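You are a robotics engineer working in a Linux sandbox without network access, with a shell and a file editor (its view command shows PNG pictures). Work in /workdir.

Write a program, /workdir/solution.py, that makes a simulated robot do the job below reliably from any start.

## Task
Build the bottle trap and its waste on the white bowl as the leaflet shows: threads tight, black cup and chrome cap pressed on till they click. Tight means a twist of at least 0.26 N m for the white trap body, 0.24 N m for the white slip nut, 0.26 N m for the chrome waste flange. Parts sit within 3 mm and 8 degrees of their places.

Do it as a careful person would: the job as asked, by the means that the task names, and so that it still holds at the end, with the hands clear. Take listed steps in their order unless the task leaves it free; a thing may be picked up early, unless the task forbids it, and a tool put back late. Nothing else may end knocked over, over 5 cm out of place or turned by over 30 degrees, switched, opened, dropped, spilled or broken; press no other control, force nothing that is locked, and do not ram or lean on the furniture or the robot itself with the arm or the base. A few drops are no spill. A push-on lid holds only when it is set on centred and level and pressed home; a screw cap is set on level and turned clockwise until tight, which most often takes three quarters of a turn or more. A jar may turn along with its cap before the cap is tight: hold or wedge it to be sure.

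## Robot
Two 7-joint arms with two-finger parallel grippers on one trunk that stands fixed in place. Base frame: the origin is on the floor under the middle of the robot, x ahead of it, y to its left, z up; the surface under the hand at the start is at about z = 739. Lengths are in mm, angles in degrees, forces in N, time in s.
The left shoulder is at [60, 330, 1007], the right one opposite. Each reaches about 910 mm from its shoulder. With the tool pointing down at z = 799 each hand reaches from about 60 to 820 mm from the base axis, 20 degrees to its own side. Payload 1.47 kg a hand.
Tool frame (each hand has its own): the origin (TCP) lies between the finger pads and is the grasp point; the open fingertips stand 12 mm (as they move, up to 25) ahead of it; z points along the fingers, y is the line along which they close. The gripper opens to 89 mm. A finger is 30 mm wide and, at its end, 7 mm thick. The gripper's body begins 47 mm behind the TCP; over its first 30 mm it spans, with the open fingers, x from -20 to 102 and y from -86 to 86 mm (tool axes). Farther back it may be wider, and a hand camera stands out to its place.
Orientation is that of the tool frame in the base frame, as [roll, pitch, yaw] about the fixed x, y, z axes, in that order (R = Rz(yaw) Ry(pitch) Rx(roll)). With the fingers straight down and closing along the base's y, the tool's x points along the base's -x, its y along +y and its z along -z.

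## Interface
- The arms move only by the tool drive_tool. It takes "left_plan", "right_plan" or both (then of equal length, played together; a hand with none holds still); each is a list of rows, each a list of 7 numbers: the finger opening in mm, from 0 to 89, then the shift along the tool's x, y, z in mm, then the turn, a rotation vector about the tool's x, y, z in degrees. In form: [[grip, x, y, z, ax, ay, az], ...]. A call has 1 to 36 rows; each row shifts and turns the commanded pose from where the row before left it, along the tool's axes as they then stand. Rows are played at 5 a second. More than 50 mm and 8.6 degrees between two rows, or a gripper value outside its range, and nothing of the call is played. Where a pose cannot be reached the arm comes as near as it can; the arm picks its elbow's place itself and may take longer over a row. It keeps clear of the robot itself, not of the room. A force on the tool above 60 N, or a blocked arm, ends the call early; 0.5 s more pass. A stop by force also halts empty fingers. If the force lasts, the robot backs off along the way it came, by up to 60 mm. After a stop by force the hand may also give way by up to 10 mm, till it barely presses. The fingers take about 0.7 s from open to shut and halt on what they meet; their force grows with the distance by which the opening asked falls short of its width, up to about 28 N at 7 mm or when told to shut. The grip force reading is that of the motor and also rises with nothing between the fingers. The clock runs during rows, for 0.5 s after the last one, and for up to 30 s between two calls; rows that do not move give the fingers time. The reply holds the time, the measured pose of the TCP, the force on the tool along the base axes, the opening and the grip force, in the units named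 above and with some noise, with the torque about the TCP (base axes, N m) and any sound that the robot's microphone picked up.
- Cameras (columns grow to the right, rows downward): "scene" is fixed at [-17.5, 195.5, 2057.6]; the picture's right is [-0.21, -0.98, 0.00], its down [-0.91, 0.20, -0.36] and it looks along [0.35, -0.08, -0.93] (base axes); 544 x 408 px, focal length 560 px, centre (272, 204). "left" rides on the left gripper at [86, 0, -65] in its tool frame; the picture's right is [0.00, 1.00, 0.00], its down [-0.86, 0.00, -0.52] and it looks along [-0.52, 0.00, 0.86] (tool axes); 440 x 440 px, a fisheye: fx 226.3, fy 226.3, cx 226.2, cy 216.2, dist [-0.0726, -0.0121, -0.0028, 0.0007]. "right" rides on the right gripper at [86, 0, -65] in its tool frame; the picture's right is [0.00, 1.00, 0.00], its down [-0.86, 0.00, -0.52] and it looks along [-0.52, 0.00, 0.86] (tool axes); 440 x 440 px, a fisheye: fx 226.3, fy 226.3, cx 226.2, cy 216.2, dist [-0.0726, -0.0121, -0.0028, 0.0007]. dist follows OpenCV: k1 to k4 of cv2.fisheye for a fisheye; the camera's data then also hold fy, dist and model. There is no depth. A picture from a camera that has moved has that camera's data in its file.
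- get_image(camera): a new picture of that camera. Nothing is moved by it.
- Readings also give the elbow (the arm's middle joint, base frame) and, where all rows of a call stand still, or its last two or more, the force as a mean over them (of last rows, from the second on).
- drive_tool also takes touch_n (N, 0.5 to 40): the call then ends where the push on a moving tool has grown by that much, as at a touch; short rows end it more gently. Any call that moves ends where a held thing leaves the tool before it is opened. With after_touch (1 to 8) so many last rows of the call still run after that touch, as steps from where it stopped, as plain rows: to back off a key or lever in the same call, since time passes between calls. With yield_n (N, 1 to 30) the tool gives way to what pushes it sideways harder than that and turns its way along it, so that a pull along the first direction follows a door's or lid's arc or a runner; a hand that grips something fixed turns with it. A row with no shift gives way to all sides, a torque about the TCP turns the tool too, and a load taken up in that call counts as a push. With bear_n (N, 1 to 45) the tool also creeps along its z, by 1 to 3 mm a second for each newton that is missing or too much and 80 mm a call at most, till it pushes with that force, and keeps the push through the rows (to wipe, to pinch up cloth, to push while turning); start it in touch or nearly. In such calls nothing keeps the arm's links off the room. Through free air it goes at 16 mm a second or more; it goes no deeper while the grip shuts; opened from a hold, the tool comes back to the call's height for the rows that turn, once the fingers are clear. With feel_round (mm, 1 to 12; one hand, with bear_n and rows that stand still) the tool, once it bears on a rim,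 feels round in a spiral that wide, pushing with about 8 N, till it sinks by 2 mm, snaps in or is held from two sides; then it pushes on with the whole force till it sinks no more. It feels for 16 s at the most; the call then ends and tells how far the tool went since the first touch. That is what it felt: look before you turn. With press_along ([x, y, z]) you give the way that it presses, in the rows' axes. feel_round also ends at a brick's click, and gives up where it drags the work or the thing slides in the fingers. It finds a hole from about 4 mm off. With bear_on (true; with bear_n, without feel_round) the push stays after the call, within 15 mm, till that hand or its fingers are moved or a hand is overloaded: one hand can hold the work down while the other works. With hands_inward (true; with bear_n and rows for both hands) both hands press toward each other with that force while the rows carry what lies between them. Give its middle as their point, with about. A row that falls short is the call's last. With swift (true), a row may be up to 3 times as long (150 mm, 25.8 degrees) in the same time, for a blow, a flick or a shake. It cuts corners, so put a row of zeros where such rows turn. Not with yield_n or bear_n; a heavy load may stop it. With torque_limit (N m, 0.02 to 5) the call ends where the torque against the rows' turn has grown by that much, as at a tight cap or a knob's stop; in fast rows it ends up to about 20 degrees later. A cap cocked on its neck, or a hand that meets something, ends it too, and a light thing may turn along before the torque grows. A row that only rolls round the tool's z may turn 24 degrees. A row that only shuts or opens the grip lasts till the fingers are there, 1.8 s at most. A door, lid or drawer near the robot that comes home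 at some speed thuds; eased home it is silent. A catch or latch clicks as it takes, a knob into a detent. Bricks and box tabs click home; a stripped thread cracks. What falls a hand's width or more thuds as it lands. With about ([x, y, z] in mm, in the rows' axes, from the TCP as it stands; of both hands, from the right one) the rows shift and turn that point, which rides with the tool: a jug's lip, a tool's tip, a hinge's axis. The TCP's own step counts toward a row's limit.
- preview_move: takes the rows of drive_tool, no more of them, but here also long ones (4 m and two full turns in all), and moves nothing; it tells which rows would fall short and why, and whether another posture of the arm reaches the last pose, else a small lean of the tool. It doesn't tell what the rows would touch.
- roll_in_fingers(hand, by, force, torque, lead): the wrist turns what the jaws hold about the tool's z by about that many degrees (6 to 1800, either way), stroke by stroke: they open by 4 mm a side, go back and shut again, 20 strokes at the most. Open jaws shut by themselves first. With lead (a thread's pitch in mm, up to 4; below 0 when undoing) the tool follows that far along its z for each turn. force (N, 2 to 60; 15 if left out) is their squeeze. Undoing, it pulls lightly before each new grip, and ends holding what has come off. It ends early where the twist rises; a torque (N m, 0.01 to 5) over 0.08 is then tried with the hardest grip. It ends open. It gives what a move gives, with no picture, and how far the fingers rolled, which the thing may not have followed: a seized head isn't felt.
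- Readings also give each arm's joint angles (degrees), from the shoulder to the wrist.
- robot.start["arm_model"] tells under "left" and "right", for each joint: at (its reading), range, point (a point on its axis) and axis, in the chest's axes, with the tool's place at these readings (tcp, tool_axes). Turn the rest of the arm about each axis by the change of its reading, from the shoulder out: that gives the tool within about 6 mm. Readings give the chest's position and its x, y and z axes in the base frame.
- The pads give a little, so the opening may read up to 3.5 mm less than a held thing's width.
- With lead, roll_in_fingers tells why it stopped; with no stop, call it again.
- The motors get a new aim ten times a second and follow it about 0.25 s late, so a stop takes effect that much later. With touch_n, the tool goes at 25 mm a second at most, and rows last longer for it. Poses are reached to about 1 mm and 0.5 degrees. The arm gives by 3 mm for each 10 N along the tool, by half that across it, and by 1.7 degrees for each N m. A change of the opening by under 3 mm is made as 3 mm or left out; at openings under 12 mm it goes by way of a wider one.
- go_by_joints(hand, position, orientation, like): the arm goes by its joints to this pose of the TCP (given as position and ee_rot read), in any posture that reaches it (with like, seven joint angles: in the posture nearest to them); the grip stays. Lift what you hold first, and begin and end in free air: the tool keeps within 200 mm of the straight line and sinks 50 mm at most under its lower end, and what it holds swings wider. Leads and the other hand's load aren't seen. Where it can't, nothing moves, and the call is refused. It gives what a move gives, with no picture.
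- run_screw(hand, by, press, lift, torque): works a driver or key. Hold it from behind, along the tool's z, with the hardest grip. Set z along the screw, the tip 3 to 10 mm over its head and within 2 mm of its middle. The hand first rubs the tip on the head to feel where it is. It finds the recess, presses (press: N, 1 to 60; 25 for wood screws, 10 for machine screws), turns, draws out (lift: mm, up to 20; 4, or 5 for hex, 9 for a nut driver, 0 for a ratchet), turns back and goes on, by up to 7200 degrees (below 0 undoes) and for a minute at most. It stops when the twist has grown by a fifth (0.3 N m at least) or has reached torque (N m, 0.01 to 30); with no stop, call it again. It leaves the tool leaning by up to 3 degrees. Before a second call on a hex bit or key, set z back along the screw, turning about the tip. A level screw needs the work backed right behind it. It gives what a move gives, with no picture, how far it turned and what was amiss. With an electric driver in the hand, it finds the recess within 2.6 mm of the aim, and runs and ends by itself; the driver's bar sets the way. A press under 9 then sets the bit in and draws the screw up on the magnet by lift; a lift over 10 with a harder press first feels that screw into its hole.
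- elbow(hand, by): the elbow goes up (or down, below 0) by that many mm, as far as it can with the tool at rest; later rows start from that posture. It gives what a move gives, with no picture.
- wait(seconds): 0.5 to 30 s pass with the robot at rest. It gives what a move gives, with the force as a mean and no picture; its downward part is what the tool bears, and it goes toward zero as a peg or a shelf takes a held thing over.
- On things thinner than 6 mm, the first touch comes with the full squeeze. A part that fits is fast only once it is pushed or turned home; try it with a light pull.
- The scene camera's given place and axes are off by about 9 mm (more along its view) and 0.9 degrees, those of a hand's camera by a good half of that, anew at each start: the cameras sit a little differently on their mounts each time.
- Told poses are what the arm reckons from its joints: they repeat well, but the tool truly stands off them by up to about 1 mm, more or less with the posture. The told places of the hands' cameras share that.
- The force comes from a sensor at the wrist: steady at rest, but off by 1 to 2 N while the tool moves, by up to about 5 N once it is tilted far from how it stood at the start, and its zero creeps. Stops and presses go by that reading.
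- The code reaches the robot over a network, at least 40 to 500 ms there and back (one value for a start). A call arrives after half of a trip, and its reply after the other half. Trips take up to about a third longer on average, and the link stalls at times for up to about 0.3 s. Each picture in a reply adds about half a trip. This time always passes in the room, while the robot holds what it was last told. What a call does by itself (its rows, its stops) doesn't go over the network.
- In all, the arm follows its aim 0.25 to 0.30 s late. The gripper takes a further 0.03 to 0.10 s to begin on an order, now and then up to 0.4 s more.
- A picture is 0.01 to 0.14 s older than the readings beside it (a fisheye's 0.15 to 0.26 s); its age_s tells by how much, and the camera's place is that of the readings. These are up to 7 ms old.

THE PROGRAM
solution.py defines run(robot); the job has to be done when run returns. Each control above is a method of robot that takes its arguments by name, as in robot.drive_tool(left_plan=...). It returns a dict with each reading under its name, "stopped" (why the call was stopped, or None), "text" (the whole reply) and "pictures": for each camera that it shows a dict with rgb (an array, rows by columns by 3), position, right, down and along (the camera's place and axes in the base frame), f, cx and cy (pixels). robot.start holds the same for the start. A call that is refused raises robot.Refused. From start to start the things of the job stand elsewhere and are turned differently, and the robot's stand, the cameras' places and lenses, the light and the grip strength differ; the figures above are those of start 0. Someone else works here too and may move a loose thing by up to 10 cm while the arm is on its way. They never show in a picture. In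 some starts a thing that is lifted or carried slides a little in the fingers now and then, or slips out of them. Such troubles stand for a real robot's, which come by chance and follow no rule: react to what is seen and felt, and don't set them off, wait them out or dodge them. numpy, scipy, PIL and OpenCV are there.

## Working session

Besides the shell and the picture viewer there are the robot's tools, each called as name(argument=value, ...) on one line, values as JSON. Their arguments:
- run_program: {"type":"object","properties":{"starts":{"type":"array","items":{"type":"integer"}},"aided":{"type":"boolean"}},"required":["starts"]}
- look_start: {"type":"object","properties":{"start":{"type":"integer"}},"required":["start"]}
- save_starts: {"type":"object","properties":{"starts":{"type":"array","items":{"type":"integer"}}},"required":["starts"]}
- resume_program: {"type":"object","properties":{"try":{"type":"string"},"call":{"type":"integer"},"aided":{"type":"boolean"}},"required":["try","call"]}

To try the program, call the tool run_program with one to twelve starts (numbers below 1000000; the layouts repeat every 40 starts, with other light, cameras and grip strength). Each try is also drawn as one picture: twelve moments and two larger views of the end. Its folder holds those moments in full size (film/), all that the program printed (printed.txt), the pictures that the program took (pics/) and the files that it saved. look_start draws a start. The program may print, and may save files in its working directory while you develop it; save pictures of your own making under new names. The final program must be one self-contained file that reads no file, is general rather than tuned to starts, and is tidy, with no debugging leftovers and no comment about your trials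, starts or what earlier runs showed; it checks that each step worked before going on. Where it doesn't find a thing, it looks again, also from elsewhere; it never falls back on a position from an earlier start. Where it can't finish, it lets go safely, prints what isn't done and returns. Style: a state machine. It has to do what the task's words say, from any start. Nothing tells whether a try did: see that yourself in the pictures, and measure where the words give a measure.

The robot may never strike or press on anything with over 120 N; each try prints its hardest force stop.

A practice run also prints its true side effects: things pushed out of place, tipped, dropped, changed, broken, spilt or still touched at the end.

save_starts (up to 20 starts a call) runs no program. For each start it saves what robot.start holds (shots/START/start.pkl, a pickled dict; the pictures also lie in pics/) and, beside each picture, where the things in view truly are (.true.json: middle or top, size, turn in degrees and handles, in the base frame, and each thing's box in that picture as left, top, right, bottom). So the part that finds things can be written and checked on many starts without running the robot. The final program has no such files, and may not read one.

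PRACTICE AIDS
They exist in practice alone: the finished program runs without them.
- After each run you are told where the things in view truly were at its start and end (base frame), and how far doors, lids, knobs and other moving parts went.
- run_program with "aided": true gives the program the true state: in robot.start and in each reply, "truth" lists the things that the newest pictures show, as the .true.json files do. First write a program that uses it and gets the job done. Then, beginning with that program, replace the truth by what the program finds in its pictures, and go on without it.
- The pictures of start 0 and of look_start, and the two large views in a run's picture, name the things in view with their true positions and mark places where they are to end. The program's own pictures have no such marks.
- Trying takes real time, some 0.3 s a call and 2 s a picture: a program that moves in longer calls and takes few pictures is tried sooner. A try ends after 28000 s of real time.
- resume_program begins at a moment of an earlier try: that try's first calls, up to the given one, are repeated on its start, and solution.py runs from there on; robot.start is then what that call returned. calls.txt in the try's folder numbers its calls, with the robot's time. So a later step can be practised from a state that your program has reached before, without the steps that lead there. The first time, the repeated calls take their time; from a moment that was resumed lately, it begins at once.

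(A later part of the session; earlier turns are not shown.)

```bash
cd /workdir && cat src/e_search.py src/f_arm.py
```

```text
# ---------------------------------------------------------- finding things

SURE = 0.35


class EdgeMap:
    """Where views from above agree on an edge, layer by layer; its direction is kept as a doubled angle."""

    CELL = np.array([2.0, 2.0, 3.0])
    MARGIN, SIZE, FOCAL = 32, 440, 180.0

    def __init__(self, views, low, high):
        self.corner = np.array(low, float)
        first = self.corner - self.MARGIN * self.CELL * [1, 1, 0]
        columns, rows, layers = (np.subtract(high, low) / self.CELL).astype(int) + np.array([2, 2, 0]) * self.MARGIN + 1
        sums = np.zeros((layers, rows, columns, 3), np.float32)
        for view in views:
            edges, way = self._straight_down(view), first - view.eye
            for layer in range(layers):
                scale = self.FOCAL / max(-way[2] - layer * self.CELL[2], 1)
                matrix = np.column_stack([np.diag(scale * self.CELL[:2]), scale * way[:2] + (self.SIZE - 1) / 2])
                sums[layer] += cv2.warpAffine(edges, matrix, (columns, rows), flags=cv2.WARP_INVERSE_MAP | cv2.INTER_LINEAR)
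        self.edges = np.moveaxis(sums[..., :2] / (sums[..., 2:] + 0.03), -1, 1).copy()

    def _straight_down(self, view):
        """A view's weighted edges and the weights, as a camera that looks straight down would have them."""
        slopes = (np.arange(self.SIZE) - (self.SIZE - 1) / 2) / self.FOCAL
        rays = np.dstack([*np.meshgrid(slopes, slopes), -np.ones((self.SIZE, self.SIZE))])
        points = view.eye + 200 * rays
        image = np.sqrt(view.sample(view.project(points)) / view.calibration.white + 0.02)
        slope = cv2.Sobel(image, -1, 1, 0) + 1j * cv2.Sobel(image, -1, 0, 1)
        doubled = np.sum(slope ** 2, axis=2)
        doubled /= np.abs(doubled) + 0.25
        seen = cv2.resize(view.sees(points[2::4, 2::4]).astype(float), None, fx=4, fy=4) > 0.99
        weight = seen / norm(rays) ** 6
        layers = np.dstack([doubled.real * weight, doubled.imag * weight, weight])
        return cv2.GaussianBlur(layers.astype(np.float32), None, 0.7)

    def match(self, points, across):
        """For each cell, how well an outline whose points are given from there fits."""
        layers, _, rows, columns = self.edges.shape
        total = np.zeros((rows - 2 * self.MARGIN, columns - 2 * self.MARGIN), np.float32)
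        cells = np.round((points - Z * self.corner[2]) / self.CELL).astype(int) + [self.MARGIN, self.MARGIN, 0]
        cells = np.clip(cells, 0, [2 * self.MARGIN, 2 * self.MARGIN, layers - 1])
        for (column, row, layer), (x, y, _) in zip(cells, across):
            window = self.edges[layer, :, row:row + total.shape[0], column:column + total.shape[1]]
            total += cv2.addWeighted(window[0], x * x - y * y, window[1], 2 * x * y, 0)
        return total / len(points)

    def candidates(self, shape, tilt, floors, count=8):
        """The best fitting poses of a shape that lies at some tilt on one of some floors."""
        resting = shape.resting(tilt)
        points, across, _ = shape.edges(shape.middle + 400 * resting[2, :3], 5.0)
        points, across = (column[::len(points) // 70 + 1] for column in (points, across))
        yaws = range(0, 360, 15 if not shape.is_round or 40 < tilt < 180 else 45 if tilt % 180 else 360)
        poses = [pose(Z * floor, turn(Z * yaw)) @ resting for yaw in yaws for floor in floors]
        scores = np.array([self.match(apply(where, points), across @ where[:3, :3].T) for where in poses])
        best = scores.max(axis=0)
        peaks = np.argwhere(best >= cv2.dilate(best, np.ones((21, 21))))
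        peaks = sorted(peaks, key=lambda peak: -best[tuple(peak)])[:count]
        return [(best[row, column], shifted(poses[scores[:, row, column].argmax()],
                                            (self.corner + self.CELL * [column, row, 0]) * [1, 1, 0]))
                for row, column in peaks]


def seen_points(shape, where, view):
    points = apply(where, shape.face(apply(inverse(where), view.eye)))
    return points[view.sees(points)]


def likeness(part, where, views):
    """How well the colours at a pose are those of a part, from 0 to 1; close to the hand it may be in its shade."""
    tints = [view.tints(points) for view in views if len(points := seen_points(part.shape, where, view))]
    if not tints:
        return 0.0
    off = np.median(np.concatenate(tints), axis=0) - part.tint
    shade = np.interp(norm(views[0].told_tool[:3, 3] - apply(where, part.shape.middle)), [60, 110], [2.2, 1.0])
    return 1 / (1 + (norm(off[:2]) / (0.28 + 0.35 * norm(np.array(part.tint[:2])))) ** 4 + (off[2] / shade) ** 4)


def rated_fit(part, views, guess, spread, reach=5, **options):
    """How sure it is that a part lies near a guess, and its pose there."""
    where, score = fit_pose(part.shape, views, guess, spread, reach, **options)
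    return score * likeness(part, where, views), where


def refine(part, views, guess, level):
    """Like rated_fit, for a loose part: it lies flat on the board or the table unless the views say otherwise."""
    views = nearest(views, guess[:3, 3], 4)
    score, where = rated_fit(part, views, guess, (4, 4, 4, 10, 10, 10), spacing=3.0)
    if tilt_of(where) < 25:
        foot = apply(where, part.shape.middle) - part.shape.middle
        foot[2] = min((level, level - BOARD_THICKNESS), key=lambda floor: abs(floor - foot[2]))
        flat_score, flat = rated_fit(part, views, pose(foot, upright(where)), (2, 2, 0, 0, 0, 5), 3, spacing=3.0)
        if flat_score > 0.9 * score:
            return max(score, flat_score), flat
    return score, where


def sightings(part, edge_map, views, level, taken):
    """Where a part may lie: pairs of how sure that is and the pose."""
    for tilt in part.tilts:
        guesses = [(score * likeness(part, where, nearest(views, where[:3, 3], 2)), where)
                   for score, where in edge_map.candidates(part.shape, tilt, (level, level - BOARD_THICKNESS))
                   if site_of(part, where, taken) is None]
        for _, guess in sorted(guesses, key=first, reverse=True)[:3 if tilt == part.tilts[0] else 2]:
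            score, where = refine(part, views, guess, level)
            yield score * (1.0 if abs(tilt_of(where) - part.tilts[0]) < 30 else 0.9), where


def site_of(part, where, sites):
    """The number of the site at which a part's middle lies, or None."""
    return next(iter(np.flatnonzero(norm((sites - apply(where, part.shape.middle))[:, :2]) < 33)), None)


def find_parts(parts, views, centre, reach, taken):
    """Poses of the parts that are seen round a point at the board's level, off the sites that are taken."""
    edge_map = EdgeMap(views, centre - [*reach, BOARD_THICKNESS], centre + [*reach, TALLEST])
    options = [(score, row, where) for row, part in enumerate(parts)
               for score, where in sightings(part, edge_map, views, centre[2], taken) if score > SURE]
    sites, poses = list(taken), {}
    scores = np.zeros((len(parts), len(taken) + len(options)))
    for score, row, where in sorted(options, key=first, reverse=True):
        if site_of(parts[row], where, sites) is None:
            sites.append(apply(where, parts[row].shape.middle))
        cell = row, site_of(parts[row], where, sites)
        if cell[1] >= len(taken) and cell not in poses:
            scores[cell], poses[cell] = score ** 2, where
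    return {parts[cell[0]]: poses[cell] for cell in zip(*linear_sum_assignment(scores, True)) if cell in poses}


def find_outlet(views, seat, hiders):
    """How sure it is that the outlet of a body is seen, and its direction."""
    shape, to_cameras = Shape(Lathe(OUTLET.section)), [inverse(view.camera) for view in views]

    def fitted(yaw):
        x, score = fit_edges([(view, shape) for view in views],
                             lambda x: to_cameras @ seat @ pose(x[:3], turn(Z * (yaw + x[3]))) @ OUTLET.frame,
                             (0.3, 0.3, 2, 8), 5, hiders, 3.0)
        return score, yaw + x[3]

    return max(map(fitted, range(0, 360, 12)))


def find_bowl(bowl, views, centre, reach):
    """Where the bowl's foot seems to be in some views whose camera is not calibrated yet, or None."""
    edge_map = EdgeMap(views, centre - [*reach, 21], centre + [*reach, 78])
    guesses = edge_map.candidates(bowl.shape, 0, centre[2] + np.arange(-21, 22, 3))
    fits = [rated_fit(bowl, views, guess, (6, 6, 9, 0, 0, 0), hiders=[(HOLDER, guess)]) for _, guess in guesses]
    score, where = max(((score / (1 + ((where[2, 3] - centre[2]) / 26) ** 6), where) for score, where in fits), key=first)
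    return where[:3, 3] if score > SURE else None


def guess_mount(views, feet):
    """Shifts a camera on its mount so that most places where it sees the bowl agree; returns that place."""
    rows = np.vstack([np.hstack([np.eye(3), -view.told[:3, :3]]) for view in views] + [0.2 * np.eye(6)[3:]])
    targets, weights = np.concatenate([*feet, np.zeros(3)]), np.ones(len(rows))
    for _ in range(20):
        x = np.linalg.lstsq(rows * weights[:, None], targets * weights, rcond=None)[0]
        weights[:-3] = np.repeat(1 / np.hypot(1, norm((rows @ x - targets)[:-3].reshape(-1, 3)) / 3), 3)
    views[0].calibration.mount = pose(x[3:])
    return x[:3]


def fit_mount(bowl, views, foot, height_doubt):
    """Calibrates a camera on the bowl; returns how sure that is, and the bowl's foot."""
    calibration, spread = views[0].calibration, [9, 9, 9, 1, 1, 1, 9, 9, height_doubt]

    def layout(x):
        return [inverse(view.camera @ pose(x[:3], turn(x[3:6]))) @ pose(foot + x[6:]) for view in views]

    for reach in (9, 7, 5):
        x, score = fit_edges([(view, bowl.shape) for view in views], layout, spread, reach, [(HOLDER, pose(foot))])
        calibration.mount, foot = calibration.mount @ pose(x[:3], turn(x[3:6])), foot + x[6:]
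    colours = np.concatenate([view.sample(view.project(points)) for view in views
                              if len(points := seen_points(bowl.shape, pose(foot), view))])
    calibration.white = np.percentile(colours, 75, axis=0)
    return score, foot


def find_board(views, base):
    """The frame and the half size of the dark, bluish board that the bowl stands on."""
    cell = 2.0
    lengthwise, crosswise = np.arange(-440, 441, cell), np.arange(-250, 251, cell)
    points = apply(pose(base, turn(-Z * 90)), np.dstack(np.meshgrid(lengthwise, crosswise, 0)))
    shades = [np.where(view.sees(points), view.tints(points) @ [-1, 1, -0.5], np.nan) for view in views]
    shade = np.ma.median(np.ma.masked_invalid(shades), axis=0).filled(0)

    def sides(yaw):
        matrix = cv2.getRotationMatrix2D((len(lengthwise) // 2, len(crosswise) // 2), yaw, 1)
        image = cv2.warpAffine(shade, matrix, shade.shape[::-1], borderMode=cv2.BORDER_REPLICATE)
        rises = (np.diff(image[np.abs(crosswise + 40) < 130], axis=1).clip(-0.3, 0.3).mean(axis=0),
                 np.diff(image[:, np.abs(lengthwise) < 290], axis=0).clip(-0.3, 0.3).mean(axis=1))
        sharpness, limits = 0, []
        for rise, places in zip(rises, (lengthwise, crosswise)):
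            for sense in (-1, 1):
                fall = -sense * rise * (sense * places[1:] > 60)
                sharpness += fall.max()
                limits.append(places[fall.argmax()] + cell / 2)
        return sharpness, yaw, np.reshape(limits, (2, 2))

    _, yaw, limits = max((sides(yaw) for yaw in np.arange(-25, 25, 0.25)), key=first)
    return pose(base, turn(Z * (yaw - 90))) @ pose([*limits.mean(axis=1), 0]), np.diff(limits)[:, 0] / 2


def find_leaflet(views, board, half_size):
    """Points of the leaflet that leans behind the board: the plane in which the views agree on its print."""
    width, length, slope = 420, 328, 54
    inks = [cv2.GaussianBlur(cv2.morphologyEx(np.log(view.rgb.mean(axis=2) + 30), cv2.MORPH_BLACKHAT,
                                              np.ones((7, 7))), None, 0.8).clip(0, 0.3) for view in views]
    marks = [np.argwhere((ink > 0.12) & (ink >= cv2.dilate(ink, np.ones((2, 2)))))[:, ::-1] for ink in inks]
    rays = [view.rays(pixels) for view, pixels in zip(views, marks)]
    rays = [ray[view.sees(view.eye + 400 * ray) & (ray @ board[:3, 1] > 0)] for view, ray in zip(views, rays)]

    def agreement(yaw, distance):
        sheet = board @ pose([0, distance, -BOARD_THICKNESS], turn(Z * yaw) @ turn(X * slope))
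        places, weights = [], []
        for view, ray in zip(views, rays):
            eye, ray = apply(inverse(sheet), view.eye), ray @ sheet[:3, :3]
            local = eye - ray * (eye[2] / np.minimum(ray[:, 2:], -1e-3))
            local = np.vstack([local[(np.abs(local[:, 0]) < width) & (np.abs(local[:, 1] - 170) < 150)], Y * length])
            places.append(local[:, 0])
            weights.append(np.median([other.sample(other.project(apply(sheet, local)), ink)
                                      for other, ink in zip(views, inks) if other is not view], axis=0))
        printed = np.concatenate(places)[np.concatenate(weights) > 0.12]
        return len(printed), printed, sheet

    count, printed, sheet = max((agreement(yaw, half_size[1] + gap) for yaw in np.arange(-24, 25, 1.5)
                                 for gap in range(-10, 160, 4)), key=first)
    middles = np.arange(-200, 201, 5)
    covered = np.array([np.sum(np.abs(printed - middle) < width / 2) for middle in middles])
    possible = middles[covered >= 0.98 * covered.max()]
    grid = np.mgrid[possible[0] - width / 2:possible[-1] + width / 2 + 12:12, 0:length + 12:12, 0:1]
    return apply(sheet, grid.reshape(3, -1).T)


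# -------------------------------------------------------------------- arms

PAD_GIVE = 0.025
MOST_GIVE = 38.0


class Setback(Exception):
    """A step didn't work out."""


class Refusal(Setback):
    """The robot has refused a call, and nothing has moved."""


class Link:
    """The robot's controls, with their latest readings and the number of clicks heard."""

    def __init__(self, robot):
        self.robot, self.readings, self.clicks = robot, robot.start, 0

    def call(self, control, **arguments):
        try:
            reply = getattr(self.robot, control)(**arguments)
        except self.robot.Refused as refusal:
            raise Refusal(f"{control} was refused: {refusal}") from refusal
        if "left_position" in reply:
            self.readings = reply
        self.clicks += any(line.startswith("heard") and ("snap" in line or "click" in line)
                           for line in reply["text"].splitlines())
        return reply


class Kinematics:
    """An arm's joints, for postures with the elbow up."""

    STIFFNESS = np.array([1.5, 1.5, 1.0, 1.0, 1.0, 0.8, 0.8]) * 1e6

    def __init__(self, model, chest):
        self.rest = np.array(model["at"])
        self.low, self.high = np.array(model["range"]).T
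        self.points = apply(chest, model["point"])
        self.axes = unit(model["axis"]) @ chest[:3, :3].T
        axes = Rotation.from_matrix(np.transpose(model["tool_axes"])).as_matrix()
        self.tool = chest @ pose(model["tcp"], axes)
        self.shoulder = self.points[0]

    def forward(self, joints):
        """The tool's pose, and each joint's place and axis."""
        rotation, shift, points, axes = np.eye(3), np.zeros(3), [], []
        for point, axis, angle in zip(self.points, self.axes, joints - self.rest):
            points.append(rotation @ point + shift)
            axes.append(rotation @ axis)
            rotation = rotation @ turn(axis * angle)
            shift = points[-1] - rotation @ point
        return pose(shift, rotation) @ self.tool, np.array(points), np.array(axes)

    def limbs(self, joints):
        """The wrist and the forearm as balls: their centres and radii."""
        tool, points, _ = self.forward(joints)
        centres = np.vstack([apply(tool, np.outer([-190, -220, -250], Z)), np.linspace(points[6], points[5], 4)[1:],
                             np.linspace(points[5], points[3], 9)[1:]])
        return centres, np.where(np.arange(len(centres)) < 3, 46, 62)

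    def hull(self, joints):
        """Groups of points that wrap the wrist and the forearm."""
        ball = unit(np.mgrid[-1:2, -1:2, -1:2].reshape(3, -1).T)
        return [centre + radius * ball for centre, radius in zip(*self.limbs(joints))]

    def give(self, joints, force):
        """The shift and the turn by which the tool yields to a force."""
        tool, points, axes = self.forward(joints)
        levers, along = tool[:3, 3] - points, tool[:3, 2]
        bends = axes * (np.sum(np.cross(levers, force) * axes, axis=1) / self.STIFFNESS)[:, None]
        shift = np.cross(bends, levers).sum(axis=0) + 0.15 * (force + along * (force @ along))
        return shift, np.degrees(bends.sum(axis=0))

    def strain(self, joints, margin=0):
        """How awkward a posture is; infinite near a joint's limit or the trunk, stretched out, or with a low wrist."""
        tool, points, _ = self.forward(joints)
        wrist, rise = points[5] - self.shoulder, points[5, 2] - tool[2, 3]
        spare = min(*joints - self.low, *self.high - joints, abs(joints[5]))
        if min(spare - 8, 642 - norm(wrist), norm(wrist[:2]) - 220, wrist[0] - 146, rise + 30) < margin:
            return np.inf
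        excesses = [(norm(wrist) - 560) / 50, (300 - norm(wrist[:2])) / 50, (220 - wrist[0]) / 50,
                    (joints[0] - 45) / 25, abs(joints[4]) / 80, (30 - abs(joints[5])) / 15, 0.7 * (joints[5] < 0),
                    (joints[5] - 100) / 30, abs(joints[6]) / 140]
        return np.sum(np.maximum(excesses, 0) ** 2)

    def solve(self, target, seed=None):
        """Joint angles for a pose, near a seed if there is one; or None."""
        wrist, sense = apply(target, -247 * Z) - self.shoulder, np.sign(self.axes[0, 2])
        if norm(wrist) > 755:
            return None
        roll = wrap(heading(swing(target[:3, 2], -Z) @ target[:3, 0]) - heading(wrist))
        joints = np.array([sense * heading(wrist), 20, 0, 90, 0, 70, -sense * roll] if seed is None else seed)
        free = [0, 1, 3, 4, 5, 6]
        for _ in range(25):
            tool, points, axes = self.forward(joints)
            error = np.r_[(target[:3, 3] - tool[:3, 3]) / 5, turn_vector(target @ inverse(tool))]
            if norm(error) < 0.05:
                if seed is None:
                    flipped = joints * [1, 1, 1, 1, 1, -1, 1] + [0, 0, 0, 0, 180, 0, 180]
                    seed = joints = min(wrap(joints), wrap(flipped), key=self.strain)
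                return joints if self.strain(joints) < np.inf and np.abs(joints - seed).max() < 30 else None
            slopes = np.hstack([np.cross(axes, tool[:3, 3] - points) * np.radians(1) / 5, axes])[free]
            step = np.linalg.solve(slopes @ slopes.T + 1e-3 * np.eye(6), slopes @ error)
            joints[free] += step * min(1, 25 / np.abs(step).max())
            joints[3] = max(joints[3], 35)
        return None


class Arm:
    """One arm: its readings, the pose that it was last told, what it carries, and its camera."""

    def __init__(self, link, name):
        self.link, self.name = link, name
        start = link.robot.start
        chest = pose(start["chest position"], np.transpose(start["chest axes"]))
        self.kinematics = Kinematics(start["arm_model"][name], chest)
        self.calibration = Calibration()
        self.side = np.sign(self.kinematics.shoulder[1])
        self.home = pose(self.kinematics.shoulder + [300, 110 * self.side, 80], turn(Z * (180 + 20 * self.side)) @ DOWN)
        self.aim, self.grip = self.tool, 89.0
        self.load, self.retreat = None, None

    def read(self, what):
        return np.array(self.link.readings[f"{self.name}_{what}"], float)

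    @property
    def told_tool(self):
        return pose(self.read("position"), Rotation.from_euler("xyz", self.read("ee_rot"), degrees=True).as_matrix())

    @property
    def tool(self):
        return shifted(self.told_tool, self.calibration.offset)

    @property
    def joints(self):
        return self.read("joint angles")

    @property
    def gap(self):
        return float(self.read("finger_gap"))

    def hull(self):
        """Groups of points that wrap the hand, the wrist and the forearm."""
        shares = np.mgrid[0:1:5j, 0:1:5j, 0:1:6j].reshape(3, -1).T
        hand = [apply(self.tool, low + shares * (high - low)) for low, high in hand_boxes(self.gap)]
        return hand + self.kinematics.hull(self.joints)

    def has(self, hold):
        return abs(self.gap - hold.width) < 4

    def outward(self, point):
        return unit((point - self.kinematics.shoulder) * [1, 1, 0])

    def _ending(self, reply):
        """How a move ended: "done", "felt" at the touch or twist asked for, or "lost" as a thing left the tool."""
        stopped = reply["stopped"] or ""
        short = apart(self.aim, self.tool)[0] if "out of reach" in reply["text"] else 0
        if stopped or short:
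            self.aim = self.tool
        if "left the tool" in stopped:
            return "lost"
        if "asked" in stopped:
            return "felt"
        if stopped or short > 20:
            raise Setback(f"the {self.name} arm didn't get there: {stopped or 'out of reach'}")
        return "done"

    def play(self, poses, **guard):
        """Plays one row for each pose, and tells how that ended."""
        for start in range(0, len(poses), 36):
            rows = []
            for target in poses[start:start + 36]:
                step = inverse(self.aim) @ target
                shift, twist = step[:3, 3].round(1), turn_vector(step).round(1)
                rows.append([float(value) for value in (self.grip, *shift, *twist)])
                self.aim = self.aim @ pose(shift, turn(twist))
            ending = self._ending(self.link.call("drive_tool", **{f"{self.name}_plan": rows}, **guard))
            if ending != "done":
                return ending
        return "done"

    def move(self, target, step=30.0, **guard):
        """Moves straight to a pose; tells if the guard ended the move."""
        for _ in range(3):
            distance, angle = apart(self.aim, target)
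            count = int(max(distance / step, angle / 8.2)) + 1
            ending = self.play([between(self.aim, target, (row + 1) / count) for row in range(count)], **guard)
            if ending != "lost":
                return ending == "felt"
        raise Setback(f"the {self.name} arm is stopped again and again")

    def feel(self, target, step=3.0):
        """Moves slowly toward a pose; tells if it touched something on the way."""
        return self.move(target, step, touch_n=4)

    def reach_in(self, target):
        """Moves slowly to a pose at which the open fingers are round a part."""
        if self.feel(target, 5) and self.feel(target) and apart(self.tool, target)[0] > 3.5:
            raise Setback(f"the {self.name} hand has met something on its way")

    def roll(self, angle):
        count = int(abs(angle) / 23) + 1
        self.play([self.aim @ pose(rotation=turn(Z * angle * (row + 1) / count)) for row in range(count)])

    def back_out(self):
        """Draws the arm back from its work, the way it came."""
        if self.retreat is not None:
            (place, direction), self.retreat = self.retreat, None
            distance = (place - self.aim[:3, 3]) @ direction
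            if distance > 1:
                self.move(shifted(self.aim, distance * direction), 14)

    def swing_to(self, target, joints):
        """Goes to a pose and posture with all joints turning steadily; a wide arc is taken in halves."""
        postures = np.linspace(self.joints, joints, 9)
        poses = np.array([self.kinematics.forward(posture)[0] for posture in postures])
        way = poses[:, :3, 3]
        is_short = np.abs(joints - self.joints).max() < 20
        if norm(way - np.linspace(way[0], way[-1], 9)).max() < 140 and way[:, 2].min() > min(way[::8, 2]) - 35:
            try:
                return self._swing(target, joints)
            except Refusal:
                if is_short:
                    raise
        self.swing_to(poses[4], postures[4])
        return self.swing_to(target, joints)

    def _swing(self, target, joints):
        angles = Rotation.from_matrix(target[:3, :3]).as_euler("xyz", degrees=True)
        for _ in range(3):
            reply = self.link.call("go_by_joints", hand=self.name, orientation=angles.tolist(), like=joints.tolist(),
                                   position=(target[:3, 3] - self.calibration.offset).tolist())
            self.aim = target
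            if self._ending(reply) != "lost" and np.abs(joints - self.joints).max() < 30:
                return
        raise Setback(f"the {self.name} arm doesn't take the posture that it is told")

    def loaded(self, target, push, against=Z):
        """The aim that keeps the tool at a pose while it pushes against some direction."""
        shift, bend = self.kinematics.give(self.joints, against)
        push = min(push, MOST_GIVE / norm(shift))
        return pose(target[:3, 3] - push * shift, turn(-push * bend) @ target[:3, :3])

    def bear(self, push, tool):
        """Pushes down from where it is, keeping over a pose; returns the force that it meets."""
        self.move(self.loaded(pose([*tool[:2, 3], self.tool[2, 3]], tool[:3, :3]), push), 4)
        if push >= FULL_FORCE and self.read("contact_force")[2] < 43:
            along = unit(self.aim[:3, 3] - self.tool[:3, 3]) @ self.aim[:3, :3]
            self.play([self.aim] * 4, bear_n=45, press_along=along.tolist())
        return self.read("contact_force")[2]

        if opening != self.grip:
            self.grip = opening
            self.move(self.aim)

    def settle(self):
        """Lets the unloaded arm come to rest; later moves are reckoned from where it then stands."""
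        self.link.call("wait", seconds=0.5)
        self.aim = self.tool

    def look(self):
        self.settle()
        picture = self.link.call("get_image", camera=self.name)["pictures"][self.name]
        return View(picture, self.told_tool, self.gap, self.calibration)
```

```bash
cd /workdir && cat src/g_plan.py src/h_wrench.py
```

```text
# ---------------------------------------------------------------- planning

TABLE = 739.0
FARTHEST = 680.0
STAND_OFF = 48.0
AZIMUTHS = range(0, 360, 15)


@dataclass
class Load:
    """A part in the fingers."""
    part: Part
    hold: Hold
    origin: np.ndarray   # the part's pose before it was taken
    grasp: np.ndarray    # the tool's pose on the part, as planned
    in_tool: np.ndarray  # the part's pose on the tool, as measured


class Bench:
    """What is known of the work place."""

    def __init__(self):
        self.kit = make_kit()
        self.stack = self.kit[:1]
        self.level = TABLE + BOARD_THICKNESS
        self.board, self.half_size = None, None
        self.leaflet, self.peg = np.zeros((2, 1, 3))

    @property
    def loose(self):
        return self.kit[len(self.stack):]

    @property
    def highest(self):
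        return max(self.stack, key=lambda part: part.home + part.shape.height)

    def on_stack(self, height, yaw=0.0):
        """The pose on the stack's axis at a height above the board."""
        return pose([*self.highest.pose[:2, 3], self.level + height], turn(Z * yaw))

    def way_over(self, part, hold):
        """The shift that takes the fingertips from a hold on a built-in part to above the stack."""
        top = max(part.rest + part.shape.height, self.highest.home + self.highest.shape.height)
        return Z * (top + 28 - part.home - hold.height)

    def floor(self, points):
        """The height of the board or the table under some points."""
        if self.board is None:
            return self.level
        on_board = np.all(np.abs(apply(inverse(self.board), points)[..., :2]) < self.half_size, axis=-1)
        return self.level - BOARD_THICKNESS * ~on_board

    def free_spots(self, part, near):
        """Places on the board with room for a part, the best first."""
        reach = self.half_size - 55
        spots = apply(self.board, np.mgrid[-reach[0]:reach[0]:15, -reach[1]:reach[1] - 30:15, 0:1].reshape(3, -1).T)
        others = [other for other in self.kit if other.pose is not None and other is not part]
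        room = cKDTree(np.vstack([self.peg, *(other.skin for other in others)])[:, :2]).query(spots[:, :2])[0]
        bulky = [other.middle for other in others if other in self.stack or not other.shape.is_round]
        merit = (np.minimum(room, 80) + np.minimum(cKDTree(bulky).query(spots)[0], 180)
                 - 0.05 * norm(spots - near) - 0.1 * np.abs(spots[:, 0] - 480))
        chosen = []
        for spot in spots[np.argsort(-merit)]:
            if len(chosen) < 4 and all(norm(spot - other) > 50 for other in chosen):
                chosen.append(spot)
        return chosen


class Room:
    """The free space for one arm, with the fingers at some openings.

    The fingers and the load may touch the parts that are worked on.
    """

    def __init__(self, bench, arm, gaps, work=(), gone=(), obstacles=()):
        self.bench, self.arm = bench, arm
        self.boxes = np.concatenate([hand_boxes(gap) for gap in gaps])
        self.is_finger = self.boxes[:, 1, 2] > 0
        self.corners = np.array([list(itertools.product(*box.T)) for box in self.boxes])
        self.load = apply(arm.load.in_tool, arm.load.part.shape.skin[::3]) if arm.load else np.empty((0, 3))
        placed = [part for part in bench.kit if part.pose is not None and part not in gone]
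        self.work = np.concatenate([np.empty((0, 3))] + [part.skin for part in placed if part in work])
        others = [part.skin for part in placed if part not in work]
        self.things = cKDTree(np.concatenate([bench.leaflet, bench.peg, *others, *obstacles]))

    @staticmethod
    def _distance(boxes, points):
        points = points[np.all((points > boxes.min(axis=(0, 1)) - 30) & (points < boxes.max(axis=(0, 1)) + 30), axis=1)]
        outside = np.maximum(np.maximum(boxes[:, :1] - points, points - boxes[:, 1:]), 0)
        return np.sqrt(np.einsum("ijk,ijk->ij", outside, outside).min(initial=900))

    def clearance(self, tool, joints):
        """How far arm, hand and load keep from everything; no more than 30 mm is told."""
        limbs, radii = self.arm.kinematics.limbs(joints)
        corners, load = apply(tool, self.corners), apply(tool, self.load)
        heights = (corners[..., 2] - self.bench.floor(corners)).min(axis=1)
        return min(self._distance(self.boxes, apply(inverse(tool), self.things.data)),
                   8 * self._distance(self.boxes[~self.is_finger], apply(inverse(tool), self.work)),
                   np.where(self.is_finger, 12 * (heights + 2.5), heights).min(),
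                   np.min(np.minimum(self.things.query(limbs)[0], limbs[:, 2] - self.bench.level) - radii),
                   self.things.query(load, distance_upper_bound=30)[0].min(initial=30))

    def headroom(self, tool):
        """How far hand and load are above the tallest of the loose parts."""
        points = apply(tool, np.vstack([*self.corners, self.load]))
        return points[:, 2].min() - self.bench.level - TALLEST

    def cost(self, tool, way_out=np.zeros(3)):
        """How bad it is to work at a pose that is reached and left along a shift; infinite if it can't be done."""
        joints, strain, clearance = None, 0, np.inf
        for share in np.linspace(0, 1, int(norm(way_out) / 40 + 1.9)):
            there = shifted(tool, share * way_out)
            joints = self.arm.kinematics.solve(there, joints)
            if joints is None or (clearance := min(clearance, self.clearance(there, joints))) < 3:
                return np.inf
            strain = max(strain, self.arm.kinematics.strain(joints, 4))
        travel, slant = np.abs(joints - self.arm.joints).max(), tool[2, 1]
        return strain + (max(0, 25 - clearance) / 10) ** 2 + (4 * slant) ** 2 + travel / 300

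    def exits(self, tool, joints):
        """Places in free air that straight moves join to a pose: the distance, the pose and the joints of each."""
        least = min(self.clearance(tool, joints) - 2, 8)
        back = -self.arm.outward(tool[:3, 3])
        overhead = tool[:3, 3] + 80 * Z
        away = unit((overhead - self.things.data[self.things.query(overhead)[1]]) * [1, 1, 0])
        for detour, direction in enumerate(unit([Z, Z + back, Z + away, -tool[:3, 2], Z - back, back])):
            posture, wanted = joints, 20 * bool(detour)
            for distance in range(0, 321, 20):
                there = shifted(tool, distance * direction)
                posture = self.arm.kinematics.solve(there, posture) if distance else joints
                if posture is None or (clearance := self.clearance(there, posture)) < least:
                    break
                if distance >= wanted and clearance > 18 and self.headroom(there) > 10:
                    yield distance + 15 * detour, there, posture
                    wanted = distance + 60

    def can_swing(self, start, end, margin, headroom):
        """If the way from one posture to another is clear, with all joints turning steadily."""
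        forward = self.arm.kinematics.forward
        a, b = forward(start)[0][:3, 3], forward(end)[0][:3, 3]
        count = int(norm(a - b) / 20 + np.abs(end - start).max() / 7) + 2
        for share in sorted(np.linspace(0, 1, count + 1), key=lambda share: abs(share - 0.5)):
            joints = start + share * (end - start)
            tool = forward(joints)[0]
            if (tool[0, 3] > max(a[0] + 40, b[0] + 40, FARTHEST) or self.headroom(tool) < headroom
                    or self.clearance(tool, joints) < margin):
                return False
        return True


class Pilot:
    """Takes the arms to their places and to viewpoints, round everything that is known."""

    def __init__(self, link, bench):
        self.bench = bench
        self.arms = [Arm(link, name) for name in HANDS]
        self.random, self.variety = np.random.default_rng(0), 0.0

    def other(self, arm):
        return self.arms[arm is self.arms[0]]

    def nearer(self, point):
        return min(self.arms, key=lambda arm: norm(point - arm.kinematics.shoulder))

    def best(self, room, poses, way_out=np.zeros(3), back=0):
        """The least cost among poses that are left by a shift or backward, and that pose.

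        After a setback, chance has a say.
        """
        options = [(room.cost(tool, way_out - back * tool[:3, 2]) + self.variety * self.random.random(), tool)
                   for tool in poses]
        for cost, tool in sorted(options, key=first):
            stand_off = shifted(tool, way_out - back * tool[:3, 2])
            joints = room.arm.kinematics.solve(stand_off) if cost < np.inf else None
            if joints is not None and any(room.exits(stand_off, joints)):
                return cost, tool
        return np.inf, None

    def choose(self, purpose, *arguments, **options):
        cost, tool = self.best(*arguments, **options)
        if cost == np.inf:
            raise Setback(f"there is no way to {purpose}")
        return tool

    def go(self, arm, target, opening=None, alone=True):
        """Takes an arm to a pose in free air, where it arrives with some opening."""
        if alone:
            self.park(self.other(arm))
        arm.back_out()
        gaps = arm.gap, arm.gap if opening is None else opening
        leaving, both, arriving = (Room(self.bench, arm, some, obstacles=self.other(arm).hull())
                                   for some in (gaps[:1], gaps, gaps[1:]))
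        goal = arm.kinematics.solve(target)
        if goal is None:
            raise Setback(f"the {arm.name} arm doesn't reach there")
        if apart(arm.tool, target)[0] < 160 and both.can_swing(arm.joints, goal, 12, -TALLEST):
            stops = [(target, goal)]
        else:
            (way_up, _), *stops = self._route(both, leaving.exits(arm.aim, arm.joints), arriving.exits(target, goal))
            if apart(arm.aim, way_up)[0] > 1:
                arm.move(way_up)
        arm.set_grip(arm.grip if opening is None else opening)
        for there, joints in stops:
            if np.abs(joints - arm.joints).max() > 3:
                arm.swing_to(there, joints)
        if max(apart(arm.aim, target)) > 0.3:
            arm.move(target, 16)

    @staticmethod
    def _route(room, starts, ends):
        """Poses and postures from one of some places to one of others, by way of the arm's home if need be."""
        home = 0, room.arm.home, room.arm.kinematics.solve(room.arm.home)
        clear = {}

        def is_clear(a, b):
            if (id(a), id(b)) not in clear:
                clear[id(a), id(b)] = room.can_swing(a[2], b[2], 15, 0)
            return clear[id(a), id(b)]

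        pairs = sorted(itertools.product(starts, ends), key=lambda pair: pair[0][0] + pair[1][0])
        for route in pairs + [(start, home, end) for start, end in pairs]:
            if all(map(is_clear, route, route[1:])):
                return [stop[1:] for stop in route]
        raise Setback(f"there is no clear way for the {room.arm.name} arm")

    def approach(self, arm, tool, way_out, opening=None, alone=True):
        """Takes an arm to a stand-off from its work, to which it will also draw back."""
        self.go(arm, shifted(tool, way_out), opening, alone)
        arm.retreat = tool[:3, 3] + way_out, unit(way_out)

    def park(self, arm):
        if apart(arm.tool, arm.home)[0] > 20:
            self.go(arm, arm.home, alone=False)

    def look_at(self, arm, point, distance, views=()):
        """A view of a point from about some distance before the TCP, from another side than the views so far."""
        outward = arm.outward(point)
        room, options = Room(self.bench, arm, [arm.gap]), []
        for further, lean in itertools.product((0, 50, 110, 180), (0, 15, -15, 30, 45, 60)):
            penalty = further / 50 + abs(lean) / 25
            if penalty < min(options, key=first, default=[np.inf])[0]:
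                rotations = [turn(np.cross(outward, Z) * lean) @ turn(Z * yaw) @ DOWN for yaw in AZIMUTHS[::2]]
                poses = [pose(point - rotation[:, 2] * (distance + further), rotation) for rotation in rotations]
                wanted = 75 * np.arctan2(CAMERA[0], distance + further - CAMERA[2])
                cost, tool = self.best(room, [tool for tool in poses if all(
                    angle_between(apply(tool, CAMERA) - point, view.eye - point) > wanted for view in views)])
                options.append((cost + penalty, tool))
        cost, tool = min(options, key=first)
        if cost == np.inf:
            raise Setback("there is no viewpoint within reach")
        self.go(arm, tool)
        return arm.look()

    def look_down(self, arm, eyes):
        """Views straight down, from as near to each of some places as the camera gets."""
        views = []
        for eye in eyes:
            room, outward = Room(self.bench, arm, [0]), arm.outward(eye)
            rotations = [turn(Z * (heading(outward) + 180 + yaw)) @ DOWN @ turn(Y * lean)
                         for yaw, lean in ((0, 31), (0, 15), (50, 20), (-50, 20), (140, 15), (-140, 15))]
            for shift in (0, 60 * outward, -60 * outward, 80 * Z, -130 * outward, 130 * outward):
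                cost, tool = self.best(room, [pose(eye + shift - rotation @ CAMERA, rotation) for rotation in rotations])
                if cost < 4:
                    self.go(arm, tool, 0)
                    views.append(arm.look())
                    break
        return views


# ---------------------------------------------------------------- screwing

class Wrench:
    """An arm that turns a part about the stack's axis, stroke by stroke. Angles count clockwise."""

    def __init__(self, pilot, part):
        self.part, self.hold, self.seat = part, part.twist, pilot.bench.on_stack(part.home)
        self.arm = pilot.nearer(pilot.bench.stack[0].middle)
        self.room = Room(pilot.bench, self.arm, [self.hold.clear], [part, *pilot.bench.stack])
        self.way_out = pilot.bench.way_over(part, self.hold)
        self.middle = heading(-self.arm.outward(self.seat[:3, 3]))
        self.lean, self.low, self.high = max(map(self._span, self.hold.leans), key=lambda span: span[2] - span[1])
        if self.high - self.low < 35:
            raise Setback(f"there is no room to turn the {part.name}")
        self.azimuth, self.push, self.zero = self.high, None, 0.0
        pilot.approach(self.arm, self.seat @ self.hold.tool(self.azimuth, self.lean), self.way_out, self.hold.clear)

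    def _span(self, lean):
        """A lean, with the lowest and the highest azimuth between which the hand can turn at it."""
        def possible(azimuth):
            return self.room.cost(self.seat @ self.hold.tool(azimuth, lean), self.way_out) < 12

        ways = [self.middle + sense * np.arange(0, 97 if lean else 145, 8) for sense in (-1, 1)]
        return lean, *([self.middle, *itertools.takewhile(possible, way)][-1] for way in ways)

    def place(self, ahead=0.0):
        """The tool's pose now, or some degrees further on."""
        height = np.interp(self.part.turned + ahead, [0, THREAD_TURN], [self.part.rest - self.part.home, 0])
        return shifted(self.seat, Z * height) @ self.hold.tool(self.azimuth - ahead, self.lean)

    def twist(self):
        """The torque about the axis, in N m."""
        lever = (self.arm.tool[:3, 3] - self.seat[:3, 3]) / 1000
        return (self.arm.read("wrist_torque") + np.cross(lever, self.arm.read("contact_force")))[2] - self.zero

    def descend(self):
        self.arm.reach_in(self.place())

    def change_hold(self, hold):
        self.release()
        self.hold = hold
        self.arm.set_grip(hold.clear)
        self.descend()

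    def release(self):
        if self.push is not None:
            self.bear(0)
            self.arm.set_grip(self.hold.clear)
            self.push = None

    def go_round(self, azimuth):
        """Takes the open hand round the part to an azimuth."""
        self.release()
        angle = self.azimuth - azimuth
        if abs(angle) > 0.5 and self.lean:
            self.arm.play([self.place(step) for step in self._steps(angle, 8)])
        elif abs(angle) > 0.5:
            self.arm.roll(angle)
        self.azimuth = azimuth

    @staticmethod
    def _steps(angle, rate):
        return np.linspace(0, angle, int(abs(angle) / rate + 1.999))[1:]

    def bear(self, push):
        """Grips the part and bears down on it with some force."""
        if self.push is None:
            self.zero += self.twist()
            self.arm.set_grip(0)
            self.push = 0
            if not self.arm.has(self.hold):
                raise Setback(f"the fingers have missed the {self.part.name}")
        if push != self.push:
            self.arm.move(self.arm.loaded(self.place(), push), 4)
            self.push = push

    def turn(self, angle, push=0, rate=8.0, **guard):
        """Turns the part while bearing down on it; tells if the guard ended that."""
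        while abs(angle) > 1:
            start, end = (self.high, self.low)[::int(np.sign(angle))]
            if (self.azimuth - end) * np.sign(angle) < min(abs(angle), 30):
                self.go_round(start)
            self.bear(push)
            stroke = min(angle, self.azimuth - end, key=abs)
            ending = self.arm.play([self.arm.loaded(self.place(step), push) for step in self._steps(stroke, rate)],
                                   **guard)
            if ending != "done":
                stroke = stroke / 2 + wrap(self.azimuth - heading(self.arm.tool[:3, 1]) + 90 - stroke / 2)
                self.push = 0
            angle, self.azimuth = angle - stroke, self.azimuth - stroke
            self.part.turned = max(self.part.turned + stroke, 0)
            self.part.pose = turned(self.part.pose, turn(-Z * stroke), self.seat[:3, 3])
            if ending == "felt":
                return True
        return False

    def run_on(self, push, beyond):
        """Screws the part on, slowly near the thread's end, till the twist rises or some way beyond that end."""
        if not self.turn(max(THREAD_TURN - 60 - self.part.turned, 0), push, torque_limit=0.13):
            self.turn(max(THREAD_TURN - self.part.turned, 0) + beyond, push, 2.5, torque_limit=0.1)
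        elif self.part.turned < THREAD_TURN / 2:
            self.turn(-self.part.turned - 45, push)
            raise Setback(f"the thread of the {self.part.name} has jammed")

    def nip(self, push, most):
        """Tightens in small steps till the twist is ample or the fingers slip; tells if the part is tight."""
        twists, steady = [0, 0], [0]
        while most > 0 and steady[-1] < self.part.torque + 0.11 and max(steady[:-6], default=0) < self.part.torque + 0.04:
            step = 1.5 if twists[-1] > 0.12 else 3.0
            self.turn(step, push)
            twists.append(self.twist())
            steady.append(min(twists[-2:]))
            most -= step
        return max(steady) > self.part.torque + 0.02
```

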